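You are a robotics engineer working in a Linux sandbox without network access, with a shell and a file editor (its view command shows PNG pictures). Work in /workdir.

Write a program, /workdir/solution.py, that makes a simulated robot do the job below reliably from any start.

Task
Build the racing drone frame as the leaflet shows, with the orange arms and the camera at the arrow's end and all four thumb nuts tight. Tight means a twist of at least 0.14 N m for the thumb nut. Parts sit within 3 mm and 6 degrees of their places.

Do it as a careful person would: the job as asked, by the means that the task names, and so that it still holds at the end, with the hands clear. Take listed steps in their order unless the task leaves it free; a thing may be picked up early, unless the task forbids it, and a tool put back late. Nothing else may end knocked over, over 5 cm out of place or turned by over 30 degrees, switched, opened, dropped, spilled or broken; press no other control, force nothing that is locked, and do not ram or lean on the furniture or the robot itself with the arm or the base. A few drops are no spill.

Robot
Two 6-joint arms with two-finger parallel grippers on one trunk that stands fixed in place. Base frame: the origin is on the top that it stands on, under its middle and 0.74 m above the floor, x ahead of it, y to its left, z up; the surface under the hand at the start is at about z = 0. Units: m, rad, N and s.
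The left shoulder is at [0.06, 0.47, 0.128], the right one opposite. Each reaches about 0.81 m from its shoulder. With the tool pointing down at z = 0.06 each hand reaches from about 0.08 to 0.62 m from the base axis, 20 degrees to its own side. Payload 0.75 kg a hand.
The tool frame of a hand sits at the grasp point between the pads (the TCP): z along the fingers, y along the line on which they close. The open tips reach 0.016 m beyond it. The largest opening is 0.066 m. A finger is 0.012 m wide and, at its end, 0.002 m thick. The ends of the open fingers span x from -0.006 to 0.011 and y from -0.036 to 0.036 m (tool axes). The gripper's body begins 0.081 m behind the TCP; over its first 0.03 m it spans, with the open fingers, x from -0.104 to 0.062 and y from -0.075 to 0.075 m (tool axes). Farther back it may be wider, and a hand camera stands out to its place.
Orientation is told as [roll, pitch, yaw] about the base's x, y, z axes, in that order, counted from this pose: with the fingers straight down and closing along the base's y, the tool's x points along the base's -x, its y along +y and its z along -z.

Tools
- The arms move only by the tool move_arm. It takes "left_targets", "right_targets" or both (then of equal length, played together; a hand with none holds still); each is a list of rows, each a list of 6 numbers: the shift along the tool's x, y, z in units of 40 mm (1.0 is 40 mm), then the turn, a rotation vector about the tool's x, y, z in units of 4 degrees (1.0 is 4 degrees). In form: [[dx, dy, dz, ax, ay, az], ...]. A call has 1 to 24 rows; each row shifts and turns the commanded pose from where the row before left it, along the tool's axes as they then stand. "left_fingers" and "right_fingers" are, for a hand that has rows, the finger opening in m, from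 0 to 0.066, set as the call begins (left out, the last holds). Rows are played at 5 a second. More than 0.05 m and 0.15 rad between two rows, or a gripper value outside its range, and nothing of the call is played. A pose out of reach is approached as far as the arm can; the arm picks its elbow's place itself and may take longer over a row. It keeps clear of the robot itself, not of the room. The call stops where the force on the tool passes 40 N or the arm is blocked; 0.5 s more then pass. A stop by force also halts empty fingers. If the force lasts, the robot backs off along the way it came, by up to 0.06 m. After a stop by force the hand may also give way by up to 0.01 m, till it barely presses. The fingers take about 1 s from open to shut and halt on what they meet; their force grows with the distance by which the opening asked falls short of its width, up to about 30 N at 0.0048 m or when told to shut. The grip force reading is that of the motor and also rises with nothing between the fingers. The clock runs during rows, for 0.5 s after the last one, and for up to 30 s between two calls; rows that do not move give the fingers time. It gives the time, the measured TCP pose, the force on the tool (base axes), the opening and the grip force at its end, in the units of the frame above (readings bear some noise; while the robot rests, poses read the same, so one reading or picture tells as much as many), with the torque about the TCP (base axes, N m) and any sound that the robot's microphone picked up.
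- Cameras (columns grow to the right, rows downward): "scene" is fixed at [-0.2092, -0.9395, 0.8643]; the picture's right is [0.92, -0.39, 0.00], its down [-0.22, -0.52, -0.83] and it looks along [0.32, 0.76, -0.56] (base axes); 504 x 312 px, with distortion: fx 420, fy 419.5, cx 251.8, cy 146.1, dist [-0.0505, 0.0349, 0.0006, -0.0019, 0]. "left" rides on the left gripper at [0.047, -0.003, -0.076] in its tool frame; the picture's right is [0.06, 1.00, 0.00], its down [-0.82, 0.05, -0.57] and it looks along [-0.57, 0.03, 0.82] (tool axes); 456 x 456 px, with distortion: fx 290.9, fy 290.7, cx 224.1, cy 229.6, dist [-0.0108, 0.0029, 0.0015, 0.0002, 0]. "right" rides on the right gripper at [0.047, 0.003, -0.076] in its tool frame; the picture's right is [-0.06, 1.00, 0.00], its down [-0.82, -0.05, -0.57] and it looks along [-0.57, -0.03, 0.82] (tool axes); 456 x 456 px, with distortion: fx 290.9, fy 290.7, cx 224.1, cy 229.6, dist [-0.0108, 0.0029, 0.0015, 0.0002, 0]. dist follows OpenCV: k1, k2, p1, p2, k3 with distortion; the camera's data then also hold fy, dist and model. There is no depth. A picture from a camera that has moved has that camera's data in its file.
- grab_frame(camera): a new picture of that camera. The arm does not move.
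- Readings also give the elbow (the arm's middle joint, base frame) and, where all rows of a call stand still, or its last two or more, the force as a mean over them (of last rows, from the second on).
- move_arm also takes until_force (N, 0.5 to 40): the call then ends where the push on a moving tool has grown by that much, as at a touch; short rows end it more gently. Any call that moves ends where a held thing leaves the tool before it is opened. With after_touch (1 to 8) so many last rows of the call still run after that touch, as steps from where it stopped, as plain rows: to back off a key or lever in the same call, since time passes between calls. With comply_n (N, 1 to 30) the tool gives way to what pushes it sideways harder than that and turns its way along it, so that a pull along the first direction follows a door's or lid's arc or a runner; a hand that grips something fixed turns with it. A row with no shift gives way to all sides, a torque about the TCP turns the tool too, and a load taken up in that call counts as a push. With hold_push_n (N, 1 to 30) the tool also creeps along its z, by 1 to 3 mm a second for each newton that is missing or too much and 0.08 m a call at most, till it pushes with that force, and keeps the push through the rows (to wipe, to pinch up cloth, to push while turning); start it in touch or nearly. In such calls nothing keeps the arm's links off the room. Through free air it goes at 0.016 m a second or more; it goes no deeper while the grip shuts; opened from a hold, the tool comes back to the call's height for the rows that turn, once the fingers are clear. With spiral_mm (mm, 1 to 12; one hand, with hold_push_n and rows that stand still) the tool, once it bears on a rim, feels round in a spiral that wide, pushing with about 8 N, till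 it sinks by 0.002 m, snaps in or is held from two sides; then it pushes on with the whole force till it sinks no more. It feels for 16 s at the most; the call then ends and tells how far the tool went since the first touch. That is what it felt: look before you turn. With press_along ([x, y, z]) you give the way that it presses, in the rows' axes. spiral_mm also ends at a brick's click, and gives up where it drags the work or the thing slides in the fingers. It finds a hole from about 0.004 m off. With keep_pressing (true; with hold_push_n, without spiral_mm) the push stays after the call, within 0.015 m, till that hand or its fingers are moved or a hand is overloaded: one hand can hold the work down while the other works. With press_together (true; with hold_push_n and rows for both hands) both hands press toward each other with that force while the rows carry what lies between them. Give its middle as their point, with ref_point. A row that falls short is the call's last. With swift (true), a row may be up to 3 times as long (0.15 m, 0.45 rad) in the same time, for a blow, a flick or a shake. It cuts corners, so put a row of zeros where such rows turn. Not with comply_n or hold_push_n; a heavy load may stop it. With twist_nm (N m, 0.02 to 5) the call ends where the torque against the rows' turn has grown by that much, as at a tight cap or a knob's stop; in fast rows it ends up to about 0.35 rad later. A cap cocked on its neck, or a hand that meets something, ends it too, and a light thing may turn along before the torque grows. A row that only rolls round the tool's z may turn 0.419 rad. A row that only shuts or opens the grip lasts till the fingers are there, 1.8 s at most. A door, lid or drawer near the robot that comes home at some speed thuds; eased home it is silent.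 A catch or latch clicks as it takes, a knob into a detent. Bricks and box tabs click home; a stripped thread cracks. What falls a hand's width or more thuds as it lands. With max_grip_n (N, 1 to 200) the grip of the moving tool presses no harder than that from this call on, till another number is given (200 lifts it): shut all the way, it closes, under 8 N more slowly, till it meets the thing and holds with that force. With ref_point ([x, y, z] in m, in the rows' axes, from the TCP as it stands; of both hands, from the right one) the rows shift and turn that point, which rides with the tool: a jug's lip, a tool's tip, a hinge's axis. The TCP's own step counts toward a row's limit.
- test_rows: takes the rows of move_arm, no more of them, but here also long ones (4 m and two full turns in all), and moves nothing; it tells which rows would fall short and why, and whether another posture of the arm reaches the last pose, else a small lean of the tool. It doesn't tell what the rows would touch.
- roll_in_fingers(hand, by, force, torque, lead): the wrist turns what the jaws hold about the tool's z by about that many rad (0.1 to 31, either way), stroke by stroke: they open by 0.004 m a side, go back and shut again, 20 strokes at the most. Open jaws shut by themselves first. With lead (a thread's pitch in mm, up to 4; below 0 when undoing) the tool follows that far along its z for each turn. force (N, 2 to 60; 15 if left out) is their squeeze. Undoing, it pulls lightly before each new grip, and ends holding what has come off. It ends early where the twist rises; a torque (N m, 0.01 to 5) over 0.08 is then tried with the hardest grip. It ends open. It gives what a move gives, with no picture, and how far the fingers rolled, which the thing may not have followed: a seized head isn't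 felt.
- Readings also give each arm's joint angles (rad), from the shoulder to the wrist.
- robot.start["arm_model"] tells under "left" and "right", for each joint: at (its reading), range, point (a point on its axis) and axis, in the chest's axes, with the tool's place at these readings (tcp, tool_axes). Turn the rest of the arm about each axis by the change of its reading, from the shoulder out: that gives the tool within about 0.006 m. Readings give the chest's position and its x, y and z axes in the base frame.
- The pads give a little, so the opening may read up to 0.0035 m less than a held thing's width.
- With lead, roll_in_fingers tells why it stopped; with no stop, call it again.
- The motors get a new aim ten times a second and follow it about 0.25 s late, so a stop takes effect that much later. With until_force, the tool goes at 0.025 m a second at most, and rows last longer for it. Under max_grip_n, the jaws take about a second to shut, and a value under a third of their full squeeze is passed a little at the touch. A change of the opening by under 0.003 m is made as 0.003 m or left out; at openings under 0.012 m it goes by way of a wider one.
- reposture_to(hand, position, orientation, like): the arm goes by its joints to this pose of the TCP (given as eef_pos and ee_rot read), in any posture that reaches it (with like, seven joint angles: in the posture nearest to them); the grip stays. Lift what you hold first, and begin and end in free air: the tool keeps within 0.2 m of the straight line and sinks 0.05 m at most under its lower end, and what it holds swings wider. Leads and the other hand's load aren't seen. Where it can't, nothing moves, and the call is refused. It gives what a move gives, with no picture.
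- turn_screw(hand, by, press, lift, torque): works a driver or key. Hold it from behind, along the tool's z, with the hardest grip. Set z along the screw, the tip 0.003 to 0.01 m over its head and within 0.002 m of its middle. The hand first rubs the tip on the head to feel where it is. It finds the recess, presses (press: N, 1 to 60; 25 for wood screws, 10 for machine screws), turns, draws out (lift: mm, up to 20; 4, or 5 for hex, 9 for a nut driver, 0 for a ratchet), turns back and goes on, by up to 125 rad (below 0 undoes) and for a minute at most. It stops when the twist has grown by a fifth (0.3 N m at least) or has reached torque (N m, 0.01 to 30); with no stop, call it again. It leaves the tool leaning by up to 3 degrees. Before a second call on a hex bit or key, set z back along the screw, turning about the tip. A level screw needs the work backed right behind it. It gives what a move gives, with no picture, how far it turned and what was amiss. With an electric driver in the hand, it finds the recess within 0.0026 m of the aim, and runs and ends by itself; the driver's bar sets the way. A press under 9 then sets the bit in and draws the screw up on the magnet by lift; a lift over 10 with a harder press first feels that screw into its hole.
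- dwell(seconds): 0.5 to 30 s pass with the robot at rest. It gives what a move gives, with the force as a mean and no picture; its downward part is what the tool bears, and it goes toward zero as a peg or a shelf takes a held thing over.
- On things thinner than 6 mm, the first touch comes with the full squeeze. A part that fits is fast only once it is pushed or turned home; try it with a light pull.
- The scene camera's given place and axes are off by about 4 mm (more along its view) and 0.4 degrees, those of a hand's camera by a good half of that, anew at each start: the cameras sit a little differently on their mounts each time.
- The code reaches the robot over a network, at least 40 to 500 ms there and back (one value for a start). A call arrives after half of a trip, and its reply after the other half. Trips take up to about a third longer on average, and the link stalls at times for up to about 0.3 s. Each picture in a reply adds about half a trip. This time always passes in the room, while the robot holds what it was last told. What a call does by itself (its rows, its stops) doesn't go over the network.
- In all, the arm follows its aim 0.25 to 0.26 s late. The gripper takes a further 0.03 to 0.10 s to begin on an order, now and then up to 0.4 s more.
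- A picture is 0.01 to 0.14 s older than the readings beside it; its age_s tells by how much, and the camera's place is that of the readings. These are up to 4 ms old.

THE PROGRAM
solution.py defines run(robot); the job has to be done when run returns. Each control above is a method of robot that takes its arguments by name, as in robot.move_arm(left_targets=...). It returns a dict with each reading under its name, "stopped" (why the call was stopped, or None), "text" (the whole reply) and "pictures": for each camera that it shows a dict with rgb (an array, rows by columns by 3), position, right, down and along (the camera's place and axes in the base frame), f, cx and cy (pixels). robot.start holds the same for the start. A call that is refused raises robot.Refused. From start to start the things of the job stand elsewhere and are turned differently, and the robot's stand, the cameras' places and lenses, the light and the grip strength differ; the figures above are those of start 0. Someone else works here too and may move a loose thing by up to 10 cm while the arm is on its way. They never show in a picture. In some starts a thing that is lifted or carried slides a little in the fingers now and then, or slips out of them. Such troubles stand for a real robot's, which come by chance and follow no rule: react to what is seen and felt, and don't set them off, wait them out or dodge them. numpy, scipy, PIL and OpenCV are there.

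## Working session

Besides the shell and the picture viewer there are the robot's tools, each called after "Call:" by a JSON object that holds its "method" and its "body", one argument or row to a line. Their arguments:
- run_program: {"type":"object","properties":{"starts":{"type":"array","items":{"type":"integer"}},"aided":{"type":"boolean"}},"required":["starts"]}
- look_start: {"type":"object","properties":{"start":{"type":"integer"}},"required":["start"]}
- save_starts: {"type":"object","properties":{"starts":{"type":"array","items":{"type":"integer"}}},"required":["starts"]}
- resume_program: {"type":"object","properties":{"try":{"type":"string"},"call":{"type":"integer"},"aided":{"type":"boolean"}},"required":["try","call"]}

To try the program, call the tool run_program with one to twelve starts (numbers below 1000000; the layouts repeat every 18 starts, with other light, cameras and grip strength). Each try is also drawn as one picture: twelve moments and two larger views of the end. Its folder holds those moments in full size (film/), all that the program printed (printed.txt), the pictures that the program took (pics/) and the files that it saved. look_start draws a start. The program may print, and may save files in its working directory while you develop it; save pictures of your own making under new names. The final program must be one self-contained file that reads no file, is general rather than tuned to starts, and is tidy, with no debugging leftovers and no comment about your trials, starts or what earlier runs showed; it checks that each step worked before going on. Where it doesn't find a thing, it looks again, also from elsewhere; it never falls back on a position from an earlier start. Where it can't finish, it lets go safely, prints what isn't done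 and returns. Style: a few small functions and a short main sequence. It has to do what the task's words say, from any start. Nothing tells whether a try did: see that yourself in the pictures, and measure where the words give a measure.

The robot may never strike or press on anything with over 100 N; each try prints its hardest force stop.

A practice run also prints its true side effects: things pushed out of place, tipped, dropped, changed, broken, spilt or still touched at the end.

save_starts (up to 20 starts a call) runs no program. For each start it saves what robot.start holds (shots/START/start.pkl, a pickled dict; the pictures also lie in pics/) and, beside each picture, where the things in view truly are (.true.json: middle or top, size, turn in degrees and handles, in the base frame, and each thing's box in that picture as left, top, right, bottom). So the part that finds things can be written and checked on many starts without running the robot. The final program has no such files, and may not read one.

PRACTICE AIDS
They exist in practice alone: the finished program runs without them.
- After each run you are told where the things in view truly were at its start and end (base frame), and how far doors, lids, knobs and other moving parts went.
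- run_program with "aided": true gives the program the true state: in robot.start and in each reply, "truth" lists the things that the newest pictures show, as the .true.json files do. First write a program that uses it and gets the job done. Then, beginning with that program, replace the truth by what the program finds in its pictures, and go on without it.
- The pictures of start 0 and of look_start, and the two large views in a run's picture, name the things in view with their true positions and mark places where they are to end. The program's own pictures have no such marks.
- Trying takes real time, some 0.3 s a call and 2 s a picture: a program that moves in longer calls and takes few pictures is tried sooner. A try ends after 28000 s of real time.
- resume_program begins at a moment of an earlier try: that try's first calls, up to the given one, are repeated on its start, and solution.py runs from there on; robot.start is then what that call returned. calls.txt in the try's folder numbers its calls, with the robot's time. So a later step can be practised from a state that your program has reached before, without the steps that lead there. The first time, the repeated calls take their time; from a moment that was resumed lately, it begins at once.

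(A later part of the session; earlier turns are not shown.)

```bash
cd /workdir; ls; ls src dev; wc -l src/*.py; cat src/a_shapes.py src/b_vision.py
```

```text
dev
pics
runs
shots
solution.py
src
src_v1
start0
dev:
_all.py
base.py
eng.py
eng0.py
g1.py
g2.py
g3.py
g4.py
g5.py
g6.py
g_deck.pkl
g_orange.pkl
g_plate.pkl
g_top.pkl
jd.npy
kin.py
lay.py
layouts.py
lg.py
m.png
m2.png
m_0.png
m_4.png
m_5.png
m_bot.png
m_cam.png
m_deck.png
m_ora.png
m_orange.png
m_plate.png
m_small.png
m_spa.png
m_thu.png
m_top.png
mk.py
mont.py
p1.py
p2.py
p3.py
p4.py
p5.py
q1.py
q2.py
q3.py
q4.py
rec.py
rep.pkl
s1.py
s2.py
s3.py
s4.py
scenes0.png
scenes1.png
scenes2.png
t1.py
t10.py
t11.py
t2.py
t3.py
t4.py
t5.py
t6.py
t7.py
t8.py
t9.py
v1.py
v2.py
v3.py
v4.py
v5.py
v6.py
v7.py
v8.py

src:
a_shapes.py
b_vision.py
c_filter.py
d_hand.py
e_steps.py
f_map.py
f_spot.py
g_bench.py
h_plan.py
i_moves.py
j_nuts.py
k_main.py
  222 src/a_shapes.py
  155 src/b_vision.py
  160 src/c_filter.py
   94 src/d_hand.py
   45 src/e_steps.py
   77 src/f_map.py
   73 src/f_spot.py
  123 src/g_bench.py
   91 src/h_plan.py
  151 src/i_moves.py
  101 src/j_nuts.py
  155 src/k_main.py
 1447 total
"""Builds the racing drone frame with two arms and their hand cameras.

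Each part has a small solid model. The models are fitted to the edges in the pictures, and one
Kalman filter keeps the parts' poses together with the errors of the arms and camera mounts.
Lengths are in mm, angles in rad, poses are 4x4 matrices, twists are (shift, rotation vector).
"""
from collections import namedtuple
from contextlib import suppress

import cv2
import numpy as np
from numpy import pi
from numpy.linalg import inv, norm
from scipy.spatial.transform import Rotation


class Setback(Exception):
    """A step went wrong and has to start over."""


class Trouble(Exception):
    """The job can't be finished."""


# ---------------------------------------------------------------------------------- poses

def pose(x=0, y=0, z=0, rx=0, ry=0, rz=0):
    T = np.eye(4)
    T[:3, :3] = cv2.Rodrigues(np.array([rx, ry, rz], float))[0]
    T[:3, 3] = x, y, z
    return T


def twist(T):
    return np.r_[T[:3, 3], Rotation.from_matrix(T[:3, :3]).as_rotvec()]


def adjoint(T):
    R = T[:3, :3]
    return np.block([[R, np.cross(T[:3, 3], R, axis=0)], [0 * R, R]])


def apply(T, points):
    return points @ T[:3, :3].T + T[:3, 3]


def nudged(T, step):
    """The pose shifted, and turned about its own origin, along its parent's axes."""
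    moved = pose(0, 0, 0, *step[3:]) @ T
    moved[:3, 3] = T[:3, 3] + step[:3]
    return moved


def unit(vectors):
    return vectors / (norm(vectors, axis=-1, keepdims=True) + 1e-9)


def distance(a, b):
    """How far apart two poses are, seen from above."""
    return norm((a - b)[:2, 3])


DOWN = pose(ry=pi)


# ---------------------------------------------------------------------------------- shapes

COLOURS = {  # rough looks of faces that point up and sideways
    'ground': ((95, 140, 195), (95, 140, 195)), 'dark': ((52, 52, 58), (35, 35, 42)),
    'orange': ((215, 115, 50), (125, 60, 30)), 'white': ((205, 210, 220), (125, 130, 145)),
    'green': ((50, 130, 80), (30, 60, 45)), 'red': ((200, 50, 55), (120, 30, 38)),
    'purple': ((130, 60, 190), (40, 28, 95)), 'brass': ((200, 160, 60), (95, 92, 50)),
    'steel': ((190, 190, 195), (160, 160, 168)), 'mirror': ((60, 68, 85), (55, 65, 85))}
COLOURS['wire'] = COLOURS['dark']

Solid = namedtuple('Solid', 'colour low high holes')


def solid(colour, outline, z0, z1, top=None, holes=()):
    """A convex frustum between two anticlockwise outlines, with upright holes (x, y, radius)."""
    level = np.ones(len(outline))
    return Solid(colour, np.c_[outline, z0 * level], np.c_[outline if top is None else top, z1 * level],
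                 np.reshape(holes, (-1, 3)))


def disc(radius, x=0, y=0, sides=24):
    angles = (np.arange(sides) + 0.5) * 2 * pi / sides
    return (x, y) + radius * (1 + (pi / sides) ** 2 / 3) * np.c_[np.cos(angles), np.sin(angles)]


def box(x0, x1, y0, y1, radius=0):
    corners = np.array([(x1, y1), (x0, y1), (x0, y0), (x1, y0)], float)
    if not radius:
        return corners
    arcs = disc(radius, sides=16)
    return np.repeat(corners, 4, axis=0) - np.sign(arcs) * np.abs(arcs).max() + arcs


def strip(*stations):
    """An outline that is symmetric about x, from (x, half width) pairs."""
    return np.array([(x, -w) for x, w in stations] + [(x, w) for x, w in stations[::-1]], float)


def placed(solids, T):
    """The solids shifted and turned about z."""
    return [Solid(s.colour, apply(T, s.low), apply(T, s.high),
                  np.c_[apply(T, s.holes * (1, 1, 0))[:, :2], s.holes[:, 2]]) for s in solids]


def wall_normals(s):
    along = np.roll(s.low + s.high, -1, axis=0) - s.low - s.high
    return unit(np.cross(along, s.high - s.low))


def edge_samples(s):
    """Rows of point, direction, the normals of both faces, spacing and whether it is a top rim."""
    walls, up = wall_normals(s), np.array([0, 0, 1.])
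    edges = []
    for i, wall in enumerate(walls):
        j = (i + 1) % len(walls)
        edges += [(s.high[i], s.high[j], wall, up, 1), (s.low[i], s.low[j], wall, -up, 0),
                  (s.low[j], s.high[j], wall, walls[j], 0)]
    for x, y, radius in s.holes:
        ring = solid('', disc(radius, x, y, 16), s.low[0, 2], s.high[0, 2])
        for i, wall in enumerate(np.roll(wall_normals(ring), 1, axis=0)):
            edges += [(ring.high[i - 1], ring.high[i], -wall, up, 1), (ring.low[i - 1], ring.low[i], -wall, -up, 0)]
    rows = []
    for a, b, face, other_face, rim in edges:
        count = int(norm(b - a) / max(2, norm(b - a) / 60)) + 1
        shared = np.r_[unit(b - a), face, other_face, norm(b - a) / count, rim]
        rows.append(np.c_[np.linspace(a, b, 2 * count + 1)[1::2], np.tile(shared, (count, 1))])
    return np.vstack(rows)


class Shape:
    """A rigid set of solids. Only edges within `trusted` of the origin are used for fitting."""

    def __init__(self, solids, trusted=np.inf):
        self.solids = solids
        self.corners = np.vstack([np.r_[s.low, s.high] for s in solids])
        edges = np.vstack([edge_samples(s) for s in solids])
        self.edges = edges[norm(edges[:, :2], axis=1) < trusted]
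        self.planes, self.balls = [], []
        for s in solids:
            normals = np.r_[wall_normals(s), [(0, 0, -1), (0, 0, 1)]]
            self.planes.append((normals, (normals * np.r_[s.low, s.low[:1], s.high[:1]]).sum(1)))
            corners = np.r_[s.low, s.high]
            self.balls.append(np.r_[corners.mean(0), norm(corners - corners.mean(0), axis=1).max()])
        self.balls = np.array(self.balls)

    def cast(self, eye, rays):
        """For unit rays from the eye: the distance, solid and face normal of the first hit."""
        depth, index, normal = np.full(len(rays), np.inf), np.full(len(rays), -1), np.zeros((len(rays), 3))
        to_ball = self.balls[:, :3] - eye
        near = (to_ball ** 2).sum(1) - (rays @ to_ball.T) ** 2 < self.balls[:, 3] ** 2
        for k in np.flatnonzero(near.any(0)):
            i = np.flatnonzero(near[:, k])
            normals, offsets = self.planes[k]
            slope = rays[i] @ normals.T + 1e-12
            crossing = (offsets - normals @ eye) / slope
            entries = np.where(slope < 0, crossing, -np.inf)
            enter, leave = entries.max(1), np.where(slope > 0, crossing, np.inf).min(1)
            face = normals[entries.argmax(1)]
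            hit = (0 < enter) & (enter < leave) & (enter < depth[i])
            for x, y, radius in self.solids[k].holes:
                first, last = (norm((eye + t[:, None] * rays[i])[:, :2] - (x, y), axis=1) < radius
                               for t in (enter, leave))
                hit &= ~(first & last)
                face[first] = 0
            depth[i[hit]], index[i[hit]], normal[i[hit]] = enter[hit], k, face[hit]
        return depth, index, normal


CORNERS = np.array([(1, 1), (1, -1), (-1, -1), (-1, 1)])
BOLTS = 32 * CORNERS
BOLT_TIP = 50
SQUARE = box(-42.05, 42.05, -42.05, 42.05, 7.5)
PLATE = solid('dark', SQUARE, 1, 3, holes=np.c_[BOLTS, [2.8] * 4])


def bottom_plate():
    """The arrow points along x."""
    solids = [solid('dark', SQUARE, 1.1, 4), solid('dark', box(30, 74.1, -13.1, 13.1, 5), 1.1, 4),
              solid('orange', strip((54, 3.1), (62, 3.1)), 4, 4.2), solid('orange', strip((62, 8.3), (72.2, 0.1)), 4, 4.2)]
    for bolt in BOLTS:
        shank = disc(2.45, *bolt, 12)
        solids += [solid('mirror', shank, 4, 40.3), solid('steel', shank, 40.3, 45.5),
                   solid('steel', shank, 45.5, 48.8, disc(1.2, *bolt, 12))]
    return solids


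def motor_arm(colour):
    """The origin is under the bolt hole, x runs to the motor."""
    motor = disc(13.5, 79.2)
    return [solid(colour, strip((-26.1, 6.3), (-24.4, 8), (12.4, 8), (21.7, 6.6)), 1, 9, holes=[(0, 0, 2.75), (-18.1, 0, 2.4)]),
            solid(colour, strip((21.7, 6.6), (57.8, 6.6)), 1, 9),
            solid(colour, strip((57.8, 6.6), (68.3, 15), (88, 15), (95.9, 6.2)), 1, 9),
            solid('white', strip((15.4, 3.7), (21.9, 3.7)), 9, 11.4), solid('wire', strip((21.9, 3), (66, 3)), 9, 9.6),
            solid('wire', strip((40.8, 6.9), (44.1, 6.9)), 1, 10), solid('dark', motor, 9, 25.5),
            solid('steel', motor, 25.5, 26.5), solid('steel', disc(2.3, 79.2, 0, 8), 26.5, 41)]


def camera_deck():
    """The camera looks along x."""
    boards = box(-15.05, 15.05, -15.05, 15.05)
    return [PLATE, solid('dark', boards, 3, 18.7), solid('green', boards, 18.7, 20.2),
            solid('red', box(34.2, 52.1, -9.3, 9.3, 2), 4.5, 21.4), solid('dark', box(52.1, 60.3, -5.1, 5.1), 9.7, 17.6)]


def fingers(opening):
    """The two fingers in the tool frame."""
    root, tip = box(-30.6, 23, 7.9, 36) + (0, opening / 2), box(-2.2, 7.5, -0.1, 2) + (0, opening / 2)
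    return [solid('dark', root[::side] * (1, side), -62, 15.9, tip[::side] * (1, side)) for side in (1, -1)]


SHAPES = {
    'bottom plate': Shape(bottom_plate()), 'orange arm': Shape(motor_arm('orange')),
    'white arm': Shape(motor_arm('white')), 'camera deck': Shape(camera_deck()),
    'top plate': Shape([PLATE, solid('white', disc(11), 3, 15.5)]),
    'spacer': Shape([solid('purple', disc(6), 0.6, 23.4, holes=[(0, 0, 2.7)])]),
    'thumb nut': Shape([solid('dark', disc(7.4), 0, 3, holes=[(0, 0, 2.3)]),
                        solid('brass', disc(9.7), 3, 13, holes=[(0, 0, 2.3)])])}


# ---------------------------------------------------------------------------------- pictures

class View:
    """An undistorted picture, and the pixels in it that the fingers leave free."""

    def __init__(self, picture, fingers):
        self.focal = np.array([picture['f'], picture['fy']])
        self.centre = np.array([picture['cx'], picture['cy']])
        K = np.r_[np.c_[np.diag(self.focal), self.centre], [(0, 0, 1)]]
        size = picture['rgb'].shape[1::-1]
        maps = cv2.initUndistortRectifyMap(K, np.array(picture['dist'], float), None, K, size, cv2.CV_32F)
        rgb = cv2.remap(picture['rgb'].astype(np.float32), *maps, cv2.INTER_CUBIC, borderMode=cv2.BORDER_REPLICATE)
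        self.rgb = cv2.GaussianBlur(rgb, (0, 0), 0.7)
        self.free = np.pad(np.ones(np.subtract(size[::-1], 8), np.uint8), 4)
        self.free *= 1 - self.silhouette(fingers, 7)

    def silhouette(self, solids, rim):
        """The pixels that (solid, pose in the camera) pairs cover, with a rim around them."""
        mask = np.zeros_like(self.free)
        for s, Z in solids:
            corners = apply(Z, np.r_[s.low, s.high])
            if corners[:, 2].min() > 1:
                hull = cv2.convexHull(self.pixels(corners).round().astype(np.int32))
                cv2.fillConvexPoly(mask, hull, 1)
                cv2.polylines(mask, [hull], True, 1, rim)
        return mask

    def pixels(self, points):
        return points[..., :2] / np.maximum(points[..., 2:], 1) * self.focal + self.centre

    def rays(self, pixels):
        return unit(np.c_[(pixels - self.centre) / self.focal, np.ones(len(pixels))])

    def shows(self, pixels):
        return sample(self.free, pixels[None], cv2.INTER_NEAREST)[0] > 0

    def jacobian(self, Z, points, direction):
        """How far the points of a part at pose Z move along an image direction, per twist of the part."""
        seen = apply(Z, points)
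        across = direction * self.focal / seen[:, 2:]
        pull = np.c_[across, -(across * seen[:, :2]).sum(1) / seen[:, 2]] @ Z[:3, :3]
        return np.c_[pull, np.cross(points, pull)]


def sample(image, pixels, mode=cv2.INTER_LINEAR):
    return cv2.remap(image, pixels.astype(np.float32), None, mode)


def render(scene, rays, up):
    """Distance and expected colour along camera rays; the scene lists (shape, pose in the camera)."""
    depth, colour = np.full(len(rays), np.inf), np.tile(np.array(COLOURS['ground'][0], float), (len(rays), 1))
    for shape, Z in scene:
        found, index, normal = shape.cast(inv(Z)[:3, 3], rays @ Z[:3, :3])
        hit = found < depth
        top, side = np.array([COLOURS[s.colour] for s in shape.solids], float)[index[hit]].transpose(1, 0, 2)
        shade = side + (top - side) * np.clip(normal[hit] @ (up @ Z[:3, :3]), 0, 1)[:, None]
        colour[hit] = shade * np.where(normal[hit].any(1), 1, 0.4)[:, None]
        depth[hit] = found[hit]
    return depth, colour


Outline = namedtuple('Outline', 'points normals contrast weights')


def outline(view, shape, Z, others, up):
    """The edge points of a part that should show, with their image normals and colour steps."""
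    edges = shape.edges
    to_eye = inv(Z)[:3, 3] - edges[:, :3]
    front, other_front = ((to_eye * edges[:, k:k + 3]).sum(1) > 0 for k in (6, 9))
    edges = edges[(front != other_front) | (front & (edges[:, 13] > 0))]
    edges = edges[view.shows(view.pixels(apply(Z, edges[:, :3])))]
    seen = apply(Z, edges[:, :3])
    pixels = view.pixels(seen)
    along = view.pixels(apply(Z, edges[:, :3] + edges[:, 3:6] * edges[:, 12:13])) - pixels
    normals = unit(along)[:, ::-1] * (1, -1)
    depth, colour = render([(shape, Z)] + others, view.rays(np.r_[pixels + normals, pixels - normals]), up)
    contrast = np.subtract(*np.split(colour, 2))
    unhidden = (abs(depth.reshape(2, -1) - norm(seen, axis=1)) < 4 + 10 * abs(edges[:, 5])).any(0)
    shown = unhidden & (norm(contrast, axis=1) > 55)
    weights = np.minimum(norm(along, axis=1) / 5, 1)
    return Outline(edges[shown, :3], normals[shown], contrast[shown], weights[shown])


def strength(steps, contrast):
    """The size of colour steps. Glare changes colours, so only steps opposite to the expected count nothing."""
    return 0.4 * np.sqrt(np.einsum('...c,...c', steps, steps)) + 0.6 * np.einsum('...c,...c', steps, unit(contrast))


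def edge_score(view, edges, pixels, reach):
    """For several sets of pixels: how much of the outline has its colour step there."""
    step = sample(view.rgb, pixels + reach * edges.normals) - sample(view.rgb, pixels - reach * edges.normals)
    match = strength(step, edges.contrast.astype(np.float32)) / norm(edges.contrast, axis=1)
    return (np.clip(match, -0.2, 0.7) * sample(view.free, pixels, cv2.INTER_NEAREST)) @ edges.weights / edges.weights.sum()


def search(view, edges, Z, spread):
    """The pose near Z, within the covariance `spread`, at which the outline fits best."""
    edges = Outline(*(column[::len(edges.points) // 120 + 1] for column in edges))
    pixels = view.pixels(apply(Z, edges.points))
    motion = np.stack([view.jacobian(Z, edges.points, axis) for axis in np.eye(2)], axis=1)
    root = np.linalg.cholesky(spread + 1e-10 * np.eye(6))
    blur = np.sqrt(((motion @ root) ** 2).sum(2).mean())
    random, best, scale = np.random.default_rng(0), np.zeros((1, 6)), 1.3
    while blur * scale > 1.5:
        guesses = best[random.integers(len(best), size=1500)] + scale * random.normal(size=(1500, 6))
        scores = edge_score(view, edges, pixels + np.tensordot(guesses @ root.T, motion, (1, 2)),
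                            np.clip(blur * scale / 3, 1.5, 5))
        best = guesses[np.argsort(0.002 * (guesses ** 2).sum(1) - scores)[:12]]
        scale *= 0.4
    return Z @ pose(*root @ best[0])


def edge_offsets(view, edges, Z, reach):
    """How far along its normal each edge lies from the model's, and how clearly it shows (0 to 1)."""
    steps = np.arange(-reach - 1, reach + 1.01, 0.25)
    lines = view.pixels(apply(Z, edges.points))[:, None] + steps[:, None] * edges.normals[:, None]
    profile = sample(view.rgb, lines, cv2.INTER_CUBIC)
    rise = strength(profile[:, 6:] - profile[:, :-6], edges.contrast[:, None])
    before, middle, after, steps = rise[:, :-2], rise[:, 1:-1], rise[:, 2:], steps[4:-4]
    peaks = np.where((middle >= before) & (middle > after), middle * np.exp(-(steps / reach) ** 2), 0)
    best = np.arange(len(peaks)), peaks.argmax(1)
    bend = np.minimum((before - 2 * middle + after)[best], -1e-6)
    clear = np.clip(peaks[best] / (3 + 0.05 * norm(edges.contrast, axis=1)) - 0.4, 0, 1)
    return steps[best[1]] + np.clip(0.125 * (before - after)[best] / bend, -0.2, 0.2), clear


Fit = namedtuple('Fit', 'pose information pull match')


def fit(view, shape, Z, spread, others, up):
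    """Fits a part near the pose Z. Gives None where too little of it is in sight."""
    edges = outline(view, shape, Z, others, up)
    if edges.weights.sum() < 6:
        return None
    start, Z = Z, search(view, edges, Z, spread)
    prior = np.diag(np.r_[np.zeros(6), 16])  # the seventh unknown is how far bright areas bleed into dark ones
    prior[:6, :6] = inv(4 * spread + np.diag([0.1] * 3 + [1e-5] * 3))
    for stage, reach in enumerate((4, 3, 2.5, 2, 2)):
        if stage in (0, 2):
            edges = outline(view, shape, Z, others, up)
            if edges.weights.sum() < 6:
                return None
        offsets, clear = edge_offsets(view, edges, Z, reach)
        J = np.c_[view.jacobian(Z, edges.points, edges.normals), np.sign(edges.contrast.sum(1))]
        step = np.zeros(7)
        for scale in (reach / 2, reach / 3, reach / 4):
            weights = 4 * edges.weights * clear / (1 + ((offsets - J @ step) / scale) ** 2)
            A, b = J.T @ (J * weights[:, None]), J.T @ (weights * offsets)
            step = np.linalg.solve(A + prior, b - prior @ np.r_[twist(inv(start) @ Z), 0])
        Z = Z @ pose(*step[:6])
    match = edges.weights @ (clear * (np.abs(offsets - J @ step) < 1.1)) / edges.weights.sum()
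    bleed, b = A[:6, 6] / (A[6, 6] + prior[6, 6]), b - A[:, :6] @ step[:6]
    return Fit(Z, A[:6, :6] - np.outer(bleed, A[6, :6]), b[:6] - bleed * b[6], match)
```

```bash
cd /workdir; cat src/c_filter.py src/d_hand.py src/e_steps.py
```

```text
# ---------------------------------------------------------------------------------- belief

class Belief:
    """A Kalman filter over the errors of its members. Each member has `at` and `correct`."""

    def __init__(self):
        self.covariance, self.members = np.zeros((0, 0)), []

    def add(self, member, sigmas):
        member.at = slice(len(self.covariance), len(self.covariance) + len(sigmas))
        self.covariance = np.pad(self.covariance, (0, len(sigmas)))
        self.members.append(member)
        self.loosen(member, sigmas)

    def loosen(self, member, sigmas, keep=1.0):
        """Keeps a share of the member's present error and adds a new one."""
        self.covariance[member.at] *= np.reshape(keep, (-1, 1))
        self.covariance[:, member.at] *= keep
        self.covariance[member.at, member.at] += np.diag(np.square(sigmas))

    def rows(self, member, block):
        rows = np.zeros((6, len(self.covariance)))
        rows[:, member.at] = block
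        return rows

    def spread(self, rows):
        return rows @ self.covariance @ rows.T

    def update(self, rows, information, pull):
        """Takes in a measurement of the twist `rows @ error`, given in information form."""
        gain = self.covariance @ rows.T @ inv(np.eye(6) + information @ self.spread(rows))
        self.covariance -= gain @ information @ rows @ self.covariance
        self.covariance = (self.covariance + self.covariance.T) / 2
        for member in self.members:
            member.correct(gain[member.at] @ pull)


ON_TABLE = np.array([1.2, 1.2, 0.1, 0.001, 0.001, 0.02])
HELD = np.array([1, 0.6, 1, 0.02, 0.025, 0.03])


class Part:
    """A thing on the table, or with a holder: a hand or the frame. `local` is its pose there.

    `quality` tells how well it was recognised, and is zero while its place is unknown.
    """

    def __init__(self, belief, kind, shape):
        self.belief, self.kind, self.shape = belief, kind, shape
        self.holder, self.local, self.quality = None, np.eye(4), 0
        belief.add(self, np.zeros(6))

    def place(self, holder, where, sigmas):
        self.holder, self.local = holder, where
        self.belief.loosen(self, sigmas, keep=0)

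    def jolt(self):
        """How far it may slide or be pushed between two looks."""
        return 3.5 * (HELD if self.holder else ON_TABLE)

    def correct(self, step):
        self.local = nudged(self.local, step)

    def pose(self):
        return self.holder.pose() @ self.local if self.holder else self.local

    def rows(self):
        """How the filter's errors move the part, as a twist in the base frame."""
        parent = self.holder.pose() if self.holder else np.eye(4)
        own = self.belief.rows(self, adjoint(parent @ pose(*self.local[:3, 3])))
        return own + self.holder.rows() if self.holder else own

    def seen_from(self, hand):
        """Its pose in a hand's camera, and how the filter's errors move it there, along its own axes."""
        T = self.pose()
        return inv(hand.camera()) @ T, adjoint(inv(T)) @ (self.rows() - hand.rows(of_camera=True))


# ---------------------------------------------------------------------------------- arms

UPPER_ARM, ELBOW_BEND, FOREARM, WRIST_TO_TCP = 305.85, 0.196, 300, 200
JOINT_AXES = 2, 1, 1, 2, 1, 2
LINKS = [np.eye(4), pose(ry=ELBOW_BEND) @ pose(z=UPPER_ARM) @ pose(ry=-ELBOW_BEND), pose(z=FOREARM),
         np.eye(4), np.eye(4), pose(z=WRIST_TO_TCP)]


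def forward(shoulder, joints):
    """The tool's pose, and the twist in the base frame that each joint gives it."""
    T, screws = pose(*shoulder), []
    for angle, axis, link in zip(joints, JOINT_AXES, LINKS):
        screws.append(np.r_[np.cross(T[:3, 3], T[:3, axis]), T[:3, axis]])
        T = T @ pose(0, 0, 0, *angle * np.eye(3)[axis]) @ link
    return T, np.transpose(screws)


def inverse(shoulder, T):
    """The joints for a tool pose, elbow up. Out of reach, the arm points at it stretched."""
    x, y, z = T[:3, 3] - WRIST_TO_TCP * T[:3, 2] - shoulder
    span = (x * x + y * y + z * z - UPPER_ARM ** 2 - FOREARM ** 2) / (2 * UPPER_ARM * FOREARM)
    bend = np.arccos(np.clip(span, -1, 1))
    waist = np.arctan2(y, x)
    lean = np.arctan2(np.hypot(x, y), z) - np.arctan2(FOREARM * np.sin(bend), UPPER_ARM + FOREARM * np.cos(bend))
    W = (pose(rz=waist) @ pose(ry=lean + bend))[:3, :3].T @ T[:3, :3]
    return np.array([waist, lean - ELBOW_BEND, bend + ELBOW_BEND,
                     np.arctan2(W[1, 2], W[0, 2]), np.arccos(W[2, 2]), np.arctan2(W[2, 1], -W[2, 0])])


JOINT_ERROR = np.array([0.015, 0.015, 0.02, 0.04, 0.04, 0.04])
JOINT_DRIFT = np.array([0.003, 0.004, 0.006, 0.008, 0.01, 0.006])
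MOUNT_ERROR = np.array([2, 2, 3, 0.005, 0.005, 0.005])


class Arm:
    """What is believed of an arm: a fixed and a drifting offset of its joints, and its camera's mount."""

    def __init__(self, belief, side, start):
        self.belief, self.side = belief, side
        model = start['arm_model'][side]
        self.shoulder = 1000 * np.add(model['point'][1], start['chest position'])
        self.limits = np.delete(model['range'], 2, axis=0)
        self.offset, self.drift = np.zeros(6), np.zeros(6)
        self.joints = inverse(self.shoulder, self.read_pose(start))
        picture = start['pictures'][side]
        camera = pose(*1000 * np.array(picture['position']))
        camera[:3, :3] = Rotation.from_matrix(np.c_[picture['right'], picture['down'], picture['along']]).as_matrix()
        self.mount = inv(self.read_pose(start)) @ camera
        belief.add(self, np.r_[JOINT_ERROR, JOINT_DRIFT, MOUNT_ERROR])
        self.take(start)

    def read_pose(self, reply):
        turn = Rotation.from_euler('xyz', reply[self.side + '_ee_rot']).as_rotvec()
        return pose(*1000 * np.array(reply[self.side + '_eef_pos']), *turn) @ DOWN

    def take(self, reply):
        """Takes in the readings after a move; the farther it went, the less the old drift holds."""
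        joints = inverse(self.shoulder, self.read_pose(reply))
        keep = np.exp(-norm((joints - self.joints) * (1, 1, 1, 1, 1, 0.1)) ** 1.5 - 0.001)
        self.belief.loosen(self, np.r_[np.zeros(6), JOINT_DRIFT * np.sqrt(1 - keep ** 2), np.zeros(6)],
                           np.repeat([1, keep, 1], 6))
        self.drift *= keep
        self.joints, self.opening = joints, 1000 * reply[self.side + '_grip_width']
        self.torque = -self.read_pose(reply)[:3, 2] @ reply[self.side + '_torque']

    def correct(self, step):
        self.offset += step[:6]
        self.drift += step[6:12]
        self.mount = nudged(self.mount, step[12:])

    def pose(self):
        return forward(self.shoulder, self.joints + self.offset + self.drift)[0]

    def camera(self):
        return self.pose() @ self.mount

    def rows(self, of_camera=False):
        """How the filter's errors move the tool or its camera, as a twist in the base frame."""
        tool, screws = forward(self.shoulder, self.joints + self.offset + self.drift)
        return self.belief.rows(self, np.c_[screws, screws, of_camera * adjoint(tool @ pose(*self.mount[:3, 3]))])


DEAD_BAND = np.array([0.003, 0.017, 0.008, 0.003, 0.004, 0.004])
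OPEN = 66


def leg(shoulder, start, goal):
    """Tool poses along a straight line, with the wrist rolling evenly between its end stops."""
    first, last = inverse(shoulder, start), inverse(shoulder, goal)
    count = int(norm(goal[:3, 3] - start[:3, 3]) / 45) + 1
    while True:
        poses = [start]
        for share in np.arange(1, count + 1) / count:
            joints = first + share * (last - first)
            T = forward(shoulder, joints)[0]
            T[:3, 3] = start[:3, 3] + share * (goal[:3, 3] - start[:3, 3])
            poses.append(T @ pose(rz=joints[5] - inverse(shoulder, T)[5]))
        turn = max(norm(twist(inv(a) @ b)[3:]) for a, b in zip(poses, poses[1:]))
        if turn < 0.145:
            return poses[1:]
        count = int(count * turn / 0.14) + 1


class Hand(Arm):
    """Moves an arm to true poses, making up for its joints' offsets, sag and friction."""

    def __init__(self, robot, belief, side):
        super().__init__(belief, side, robot.start)
        self.robot = robot
        self.aim, self.lag = self.read_pose(robot.start), np.zeros(6)

    def joints_for(self, tool):
        return inverse(self.shoulder, tool) - self.offset - self.drift

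    def slack(self, tool):
        """How far, in rad, a pose keeps the joints from their ends and the elbow from stretching."""
        joints = self.joints_for(tool)
        return min((joints - self.limits[:, 0]).min(), (self.limits[:, 1] - joints).min(), joints[2] - 0.45)

    def forearm(self, tool):
        """Where the elbow and the wrist are at a tool pose."""
        waist, lean = self.joints_for(tool)[:2]
        elbow = pose(*self.shoulder, rz=waist) @ pose(ry=lean) @ LINKS[1]
        return elbow[:3, 3], tool[:3, 3] - WRIST_TO_TCP * tool[:3, 2]

    def play(self, poses, opening=None, **options):
        """Sends the aim through these poses. Gives the reason if it was stopped on the way."""
        steps = [twist(inv(a) @ b) for a, b in zip([self.aim] + poses, poses)]
        rows = (steps / np.repeat([40, np.radians(4)], 3)).tolist()
        if opening is not None:
            options[self.side + '_fingers'] = min(opening, OPEN) / 1000
        for first in range(0, len(rows), 24):
            reply = self.robot.move_arm(**{self.side + '_targets': rows[first:first + 24]}, **options)
            self.take(reply)
            if reply['stopped']:
                self.aim = self.read_pose(reply)
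                return reply['stopped']
        self.aim = poses[-1]
        return None

    def go(self, *tools, opening=None, learn=0.6):
        """Moves along straight legs. The share `learn` of the last miss is taken for lag."""
        poses, before = [self.aim], self.joints
        for tool in tools:
            joints = self.joints_for(tool)
            command = joints + self.lag + DEAD_BAND * np.tanh((joints - before) / 0.002)
            command = np.clip(command, *(self.limits + (0.01, -0.01)).T)
            poses += leg(self.shoulder, poses[-1], forward(self.shoulder, command)[0])
            before = joints
        stopped = self.play(poses[1:], opening)
        if stopped:
            raise Setback(stopped)
        self.lag += learn * np.clip(joints - self.joints, -0.03, 0.03)

    def settle(self, goal, tolerance):
        """Goes to a pose, and again while the joints stick short of it. Gives the distance left."""
        for _ in range(4):
            self.go(goal)
            miss = (inv(goal) @ self.pose())[:3, 3]
            if norm(miss[:2]) < tolerance and abs(miss[2]) < 2 * tolerance:
                break
        return norm(miss)

    def roll(self, angle, pitch=0, **options):
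        """Turns the tool about its axis, along a thread of that pitch. Gives the reason if it was stopped."""
        angles = np.linspace(0, angle, int(abs(angle) / 0.41) + 2)[1:]
        return self.play([self.aim @ pose(z=pitch * a / (2 * pi), rz=a) for a in angles], **options)

    def grip(self, opening):
        self.play([self.aim], opening)

    def view(self):
        picture = self.robot.grab_frame(camera=self.side)['pictures'][self.side]
        return View(picture, [(f, inv(self.mount)) for f in fingers(self.opening)])


# ---------------------------------------------------------------------------------- the job

def leaflet_steps():
    """Each part's kind and its seat on the bottom plate, in the leaflet's order."""
    def on_bolts(z):
        return [pose(x, y, z, rz=np.arctan2(y, x)) for x, y in BOLTS]
    return [*zip(['orange arm'] * 2 + ['white arm'] * 2, on_bolts(4)), ('camera deck', pose(z=13)),
            *(('spacer', seat) for seat in on_bolts(16)), ('top plate', pose(z=40)),
            *(('thumb nut', seat) for seat in on_bolts(43))]


def turns(count):
    return [pose(rz=2 * pi * k / count) for k in range(count)]


def grasp(x, y, tips, yaw=0, lean=0):
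    """A tool pose on a part, with the fingertips at the given height."""
    return pose(x, y, tips + 3, rz=yaw) @ pose(ry=lean) @ pose(z=13) @ DOWN


def leaning(tips, *leans):
    return [grasp(0, 0, tips, 0, sign * lean) for lean in leans for sign in (1, -1)]


STEPS = leaflet_steps()
FINISHED = Shape(bottom_plate() + [s for kind, seat in STEPS for s in placed(SHAPES[kind].solids, seat)])
ROUND = 'spacer', 'thumb nut'

# Per kind: the width between the pads, the grasps to mount it with, further ones to shift it with,
# the turns that leave it looking the same, and the ways it can lie on the table, upright first.
Handling = namedtuple('Handling', 'width grasps other_grasps aliases rests')
ARM_HANDLING = Handling(13.2, [grasp(29, 0, 1.5)], [grasp(32, 0, 1.5, pi)], turns(1), [pose(z=1, ry=-0.038)])
HANDLING = {
    'bottom plate': Handling(5, [grasp(x, y, 24, np.arctan2(y, x) + k * pi / 2) for x, y in BOLTS for k in (1, -1)],
                             [], turns(1), turns(1)),
    'orange arm': ARM_HANDLING, 'white arm': ARM_HANDLING,
    'camera deck': Handling(30, [grasp(0, 0, 7, yaw) for yaw in (0, pi)],
                            [turn @ held for turn in turns(2) for held in leaning(9, 0.2)], turns(1), turns(1)),
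    'top plate': Handling(22, [grasp(0, 0, 5.5)], leaning(6, 0.2), turns(4), turns(1)),
    'spacer': Handling(12, [grasp(0, 0, 11)], leaning(10, 0.35, 0.8),
                       turns(16) + [pose(z=24, rx=pi) @ turn for turn in turns(16)], [pose(), pose(-12, 0, 6, ry=pi / 2)]),
    'thumb nut': Handling(19.4, [grasp(0, 0, 4.5)], leaning(4.5, 0.35, 0.8, pi - 0.8), turns(16),
                          [pose(), pose(-7, 0, 9.7, ry=pi / 2), pose(z=13, ry=pi)])}
```

```bash
cd /workdir; cat src/f_map.py src/f_spot.py src/g_bench.py
```

```text
# ---------------------------------------------------------------------------------- room to move

CELL, MAP_CORNER, MAP_SIZE = 3, np.array([-150, -690]), (460, 320)
TABLE = np.dstack([*np.meshgrid(*map(np.arange, MAP_SIZE[::-1])), np.zeros(MAP_SIZE)]) * CELL + (*MAP_CORNER, 0)
WHITE_STRIP = 260  # up to this x the table may be white, beyond it lies the mat
ROBOT_PARTS = [(Shape([solid('dark', disc(radius), 0, height)]), pose(x, y))
               for x, y, radius, height in ((0, 0, 45, 900), (60, 470, 60, 200), (60, -470, 60, 200))]


def cells(points):
    """The map's column and row under each point."""
    return np.clip((points[..., :2] - MAP_CORNER) / CELL + 0.5, 0, np.array(MAP_SIZE[::-1]) - 1).astype(np.int32)


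def relief(items):
    """A height map of (shape, pose) pairs."""
    heights = np.zeros(MAP_SIZE, np.float32)
    blocks = [apply(T, np.r_[s.low, s.high]) for shape, T in items for s in shape.solids]
    for block in sorted(blocks, key=lambda block: block[:, 2].max()):
        cv2.fillConvexPoly(heights, cv2.convexHull(cells(block)), block[:, 2].max())
    return heights


def widened(heights, margin):
    size = 2 * round(margin / CELL) + 1
    return cv2.dilate(heights, cv2.getStructuringElement(cv2.MORPH_ELLIPSE, (size, size)))


def footprint(shape, T, margin=0):
    return widened(relief([(shape, T)]), margin) > 0


def patches(mask, rows, columns):
    """Those areas of a mask that are at least so many cells in size."""
    return cv2.morphologyEx(mask.astype(np.uint8), cv2.MORPH_OPEN, np.ones((rows, columns), np.uint8))


def foreign_heights(mat, white):
    """Guesses the heights of what covers the table. A wide band ahead is the foot of a standing leaflet."""
    leaflets = np.maximum.accumulate(patches(~mat & (TABLE[..., 0] > WHITE_STRIP + 60), 41, 3), axis=1)
    slopes = np.minimum(20 * leaflets + 1.8 * CELL * np.cumsum(leaflets, axis=1), 275)
    return np.maximum(slopes, 30 * patches(~mat & ~white, 3, 3)).astype(np.float32)


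def gripper_points(opening):
    """Points on the fingers, the gripper's body and its camera, in the tool frame."""
    rings = np.vstack([np.linspace(f.low, f.high, 14) for f in fingers(opening)])
    body = np.mgrid[-104:70:9j, -75:75:7j, -81:-141:2j].reshape(3, -1).T
    return np.vstack([*rings, *(rings + np.roll(rings, 1, axis=1)) / 2, body])


class Room:
    """Rates tool poses by how near they come to things and to the ends of the arm's joints."""

    def __init__(self, heights, opening, *loads):
        self.layers = np.stack([widened(heights, margin) for margin in (3, 9, 18)], axis=-1)
        self.points = np.vstack([gripper_points(opening), *loads])

    def cost(self, hand, tool, impossible=np.inf):
        slack = hand.slack(tool)
        if slack < 0.1:
            return impossible
        points = np.r_[apply(tool, self.points), np.linspace(*hand.forearm(tool), 8)]
        column, row = cells(points).T
        hits = (self.layers[row, column] > points[:, 2:]).any(0)
        return impossible if hits[0] else 3 * hits[1] + hits[2] + 5 * max(0.4 - slack, 0) + 20 * abs(tool[2, 1])


def cheapest(options, further_cost=lambda thing: 0):
    """The best of some (cost, thing) pairs. Further costs are worked out only while they can matter."""
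    best = np.inf, None
    for cost, thing in sorted(options, key=lambda option: option[0]):
        if cost < best[0]:
            best = min(best, (cost + further_cost(thing), thing), key=lambda option: option[0])
    return best


# ---------------------------------------------------------------------------------- finding parts

def colour_masks(view):
    """Which pixels show which colour, judged against the blue mat."""
    def hsv(image):
        return cv2.split(cv2.cvtColor(np.clip(image, 0, None).astype(np.float32), cv2.COLOR_RGB2HSV))
    hue, saturation, value = hsv(view.rgb)
    mat = (abs(hue - 212) < 18) & (saturation > 0.33) & (value > 90)
    if mat.mean() > 0.04:
        hue, saturation, value = hsv(view.rgb * COLOURS['ground'][0] / np.median(view.rgb[mat], axis=0))

    def tinted(low, high, least=0.3):
        return ((hue - low) % 360 < high - low) & (saturation > least) & (value > 45)
    masks = {'ground': tinted(195, 226) & (value > 105), 'white': (saturation < 0.3) & (value > 135),
             'dark': (value < 75) | ((value < 125) & (saturation < 0.36)), 'orange': tinted(5, 34),
             'brass': tinted(34, 100, 0.12), 'green': tinted(100, 185, 0.12), 'purple': tinted(232, 300), 'red': tinted(335, 372)}
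    masks['steel'] = masks['white'] | masks['dark'] | masks['orange']
    glare = view.rgb[..., :2].min(2) > 225
    masks['brass'] |= glare & (cv2.dilate(patches(glare, 45, 45), np.ones((15, 15))) == 0)
    return {name: (mask * view.free).astype(np.uint8) for name, mask in masks.items()}


def probes(shape, rest):
    """Points along the rim of each colour of a resting part as seen from above, and on the table around it."""
    half = np.abs(shape.corners).max() + 15
    grid = np.mgrid[-half:half:150j, -half:half:150j, :1].reshape(3, -1).T
    step, eye = half / 75, np.array([0, 0, 9000])
    rays = unit(grid - eye)
    depth, index, _ = shape.cast(apply(inv(rest), eye), rays @ rest[:3, :3])
    names = np.array([s.colour for s in shape.solids] + ['ground'])[index]
    points, groups = eye + np.minimum(depth, eye[2])[:, None] * rays, {}
    for name in np.unique(names):
        region = (names == name).astype(np.uint8)
        inside = step * cv2.distanceTransform(region.reshape(150, 150), cv2.DIST_L2, 3).ravel()
        if region.sum() * step ** 2 > min(100, half) and name != 'wire':
            rim = points[abs(inside - (8 if name == 'ground' else min(0.6 * inside.max(), 5))) < step]
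            rim = rim[np.argsort(np.arctan2(*(rim - rim.mean(0))[:, :2].T))]
            groups[name] = rim[np.linspace(0, len(rim), 24, endpoint=False).astype(int)]
    return groups


def resemblance(view, masks, camera, groups, places):
    """For each place on the table: how well the picture shows the probes' colours there (0 to 1)."""
    centres, score = apply(inv(camera), places).astype(np.float32), 1
    for name, points in groups.items():
        pixels = view.pixels(centres[:, None] + (points @ camera[:3, :3]).astype(np.float32))
        share = sample(masks[name], pixels, cv2.INTER_NEAREST).mean(1)
        if name == 'ground':
            white = sample(masks['white'], pixels, cv2.INTER_NEAREST).mean(1)
            share = np.sqrt(np.minimum(share + white * np.where(places[:, 0] < WHITE_STRIP, 1, share), 1))
        score = score * share * (share > 0.4)
    return score ** (1 / len(groups))


def sightings(view, masks, camera, shape, rest, count):
    """Likely poses of a resting part in a picture as (score, pose), tried at `count` turns."""
    groups, found = probes(shape, rest), []
    key = min(groups.keys() - {'ground', 'steel'}, key=lambda name: masks[name].sum())
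    near = TABLE[norm(TABLE - camera[:3, 3], axis=2) < 1.65 * camera[2, 3]]
    for turn in turns(count):
        turned = {name: apply(turn, points) for name, points in groups.items()}
        column, row = np.clip(view.pixels(apply(inv(camera), near + turned[key][0])), 0, len(view.free) - 1).astype(int).T
        places = near[masks[key][row, column] > 0][:30000]
        if len(places):
            scores = resemblance(view, masks, camera, turned, places)
            found += [(scores[i], pose(*places[i]) @ turn @ rest) for i in np.argsort(-scores)[:60] if scores[i] > 0.6]
    distinct = []
    for score, T in sorted(found, key=lambda item: -item[0]):
        if all(distance(T, other) > 16 + np.ptp(shape.corners[:, 1]) / 3 for _, other in distinct):
            distinct.append((score, T))
    return distinct


# ---------------------------------------------------------------------------------- the bench

MEASURING_ERROR = np.diag(np.square([0.15] * 3 + [0.002] * 3))
SIGHTING_ERROR = np.diag(np.square([2.5, 2.5, 3, 0.015, 0.015, 0.12]))
ANYWHERE = np.array([60, 60, 0.2, 0.002, 0.002, 0.5])
GOOD_MATCH, GOOD_SIGHTING, SURPRISING = 0.45, 0.6, 40


class Bench:
    """The hands, the parts, and what the cameras have shown of them and of the table."""

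    def __init__(self, robot):
        self.belief = Belief()
        self.hands = [Hand(robot, self.belief, side) for side in ('left', 'right')]
        self.parts = [Part(self.belief, kind, SHAPES[kind]) for kind in ['bottom plate'] + [kind for kind, _ in STEPS]]
        self.frame, self.nuts, self.site = self.parts[0], [], None
        self.shots, self.mat, self.foreign = [], np.zeros(MAP_SIZE, bool), np.zeros(MAP_SIZE, np.float32)
        for hand in self.hands:
            own = Part(self.belief, 'fingers', Shape(fingers(hand.opening)))
            own.holder = hand
            self.measure(hand, View(robot.start['pictures'][hand.side], []), own)

    def known(self):
        return [part for part in self.parts if part.quality]

    def loose(self, kind=None):
        """The known parts that are still to be mounted."""
        return [part for part in self.known() if part not in (self.frame, *self.nuts) and kind in (None, part.kind)]

    def held(self, hand):
        return [part for part in self.parts if part.holder is hand]

    def heights(self, *ignored):
        """A height map of all that stands on the table."""
        standing = [(part.shape, part.pose()) for part in self.known()
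                    if part not in ignored and part.holder not in self.hands]
        return np.maximum(self.foreign, relief(standing + ROBOT_PARTS))

    def near(self, hand, reach):
        """The known parts around a hand's camera, the largest first."""
        parts = [part for part in self.known() if norm((part.pose() - hand.camera())[:3, 3]) < reach]
        return sorted(parts, key=lambda part: -len(part.shape.edges))

    def absorb(self, hand, part, found):
        """Corrects the belief by a fit. One that surprises it shows that the part has moved."""
        Z, rows = part.seen_from(hand)
        soften = inv(np.eye(6) + found.information @ MEASURING_ERROR)
        information = soften @ found.information
        pull = soften @ found.pull + information @ twist(inv(Z) @ found.pose)
        scatter = information + information @ self.belief.spread(rows) @ information + 1e-6 * np.eye(6)
        if pull @ inv(scatter) @ pull > SURPRISING and part.quality:
            self.belief.loosen(part, part.jolt())
        self.belief.update(rows, information, pull)

    def measure(self, hand, view, part, insist=False):
        """Fits a part where it is believed, or with `insist` also around there. Gives the match, or None if hidden."""
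        camera = hand.camera()
        Z, rows = part.seen_from(hand)
        others = [(other.shape, inv(camera) @ other.pose()) for other in self.known()
                  if other is not part and distance(other.pose(), part.pose()) < 200]
        spread, moved = self.belief.spread(rows), rows[:, part.at] * part.jolt()
        found = fit(view, part.shape, Z, spread, others, camera[2, :3])
        if found and insist and found.match < 0.8:
            second = fit(view, part.shape, Z, spread + moved @ moved.T, others, camera[2, :3])
            found = second if second and second.match > found.match + 0.08 else found
        if found and found.match > GOOD_MATCH:
            self.absorb(hand, part, found)
        return found and found.match

    def watch(self, hand, *parts):
        """Takes a picture and measures these parts and those near by. One that has gone is a setback."""
        view = hand.view()
        for part in dict.fromkeys([*parts, *self.near(hand, 260)]):
            match = self.measure(hand, view, part, part in parts)
            if part in parts and part.quality and match is not None and match < GOOD_MATCH:
                part.quality = 0
                raise Setback(f'the {part.kind} is not where it should be')

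    def scan(self, hand, kinds, toppled):
        """Takes a picture, looks for parts of these kinds anywhere in it, and adds it to the table's map."""
        view = hand.view()
        for part in self.near(hand, 600):
            match = self.measure(hand, view, part)
            part.quality *= 0.5 if match is not None and match < 0.3 else 1
        masks, camera, finds = colour_masks(view), hand.camera(), []
        for kind, shape in {part.kind: part.shape for part in self.parts if part.kind in kinds}.items():
            for rest in HANDLING[kind].rests[:None if toppled else 1]:
                for score, T in sightings(view, masks, camera, shape, rest, 1 if kind in ROUND and rest[2, 2] ** 2 > 0.5 else 48):
                    found = fit(view, shape, inv(camera) @ T, SIGHTING_ERROR, [], camera[2, :3])
                    if found:
                        likely = (0.7 if abs(T[1, 3]) > 490 else 1) * (1 if rest[2, 2] > 0.5 else 0.95)
                        finds.append((score * found.match * likely, kind, T, found))
        for find in sorted(finds, key=lambda find: -find[0]):
            if find[0] > GOOD_SIGHTING:
                self.admit(hand, *find)
        covered = view.silhouette([(s, part.seen_from(hand)[0]) for part in self.known() for s in part.shape.solids], 17)
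        self.shots.append((hand, hand.joints + hand.drift, view, np.dstack([masks['ground'] | covered, masks['white']])))
        self.chart()

    def admit(self, hand, quality, kind, T, found):
        """Takes a find for one of the parts, unless that part or another in its place was seen better."""
        alike = [part for part in self.parts if part.kind == kind and part not in self.nuts]
        area = footprint(alike[0].shape, T)
        rivals = [part for part in self.known() if distance(part.pose(), T) < 200
                  and (area & footprint(part.shape, part.pose())).sum() > min(area.sum() / 5, 12)]
        part = min([rival for rival in rivals if rival in alike] or alike, key=lambda part: part.quality)
        if all(rival.quality < quality for rival in [part, *rivals]):
            for rival in rivals:
                rival.quality = 0
            part.place(None, T, ANYWHERE)
            self.absorb(hand, part, found)
            part.quality = quality

    def chart(self):
        """Maps the table anew from all scans, with what is known by now of the arms' errors."""
        seen = np.zeros((*MAP_SIZE, 2), np.uint8)
        for hand, joints, view, masks in self.shots:
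            camera = forward(hand.shoulder, joints + hand.offset)[0] @ hand.mount
            seen |= sample(masks, view.pixels(apply(inv(camera), TABLE)), cv2.INTER_NEAREST)
        self.mat = patches(seen[..., 0] == 0, 2, 2) == 0
        self.foreign = foreign_heights(self.mat, seen[..., 1] > 0)
```

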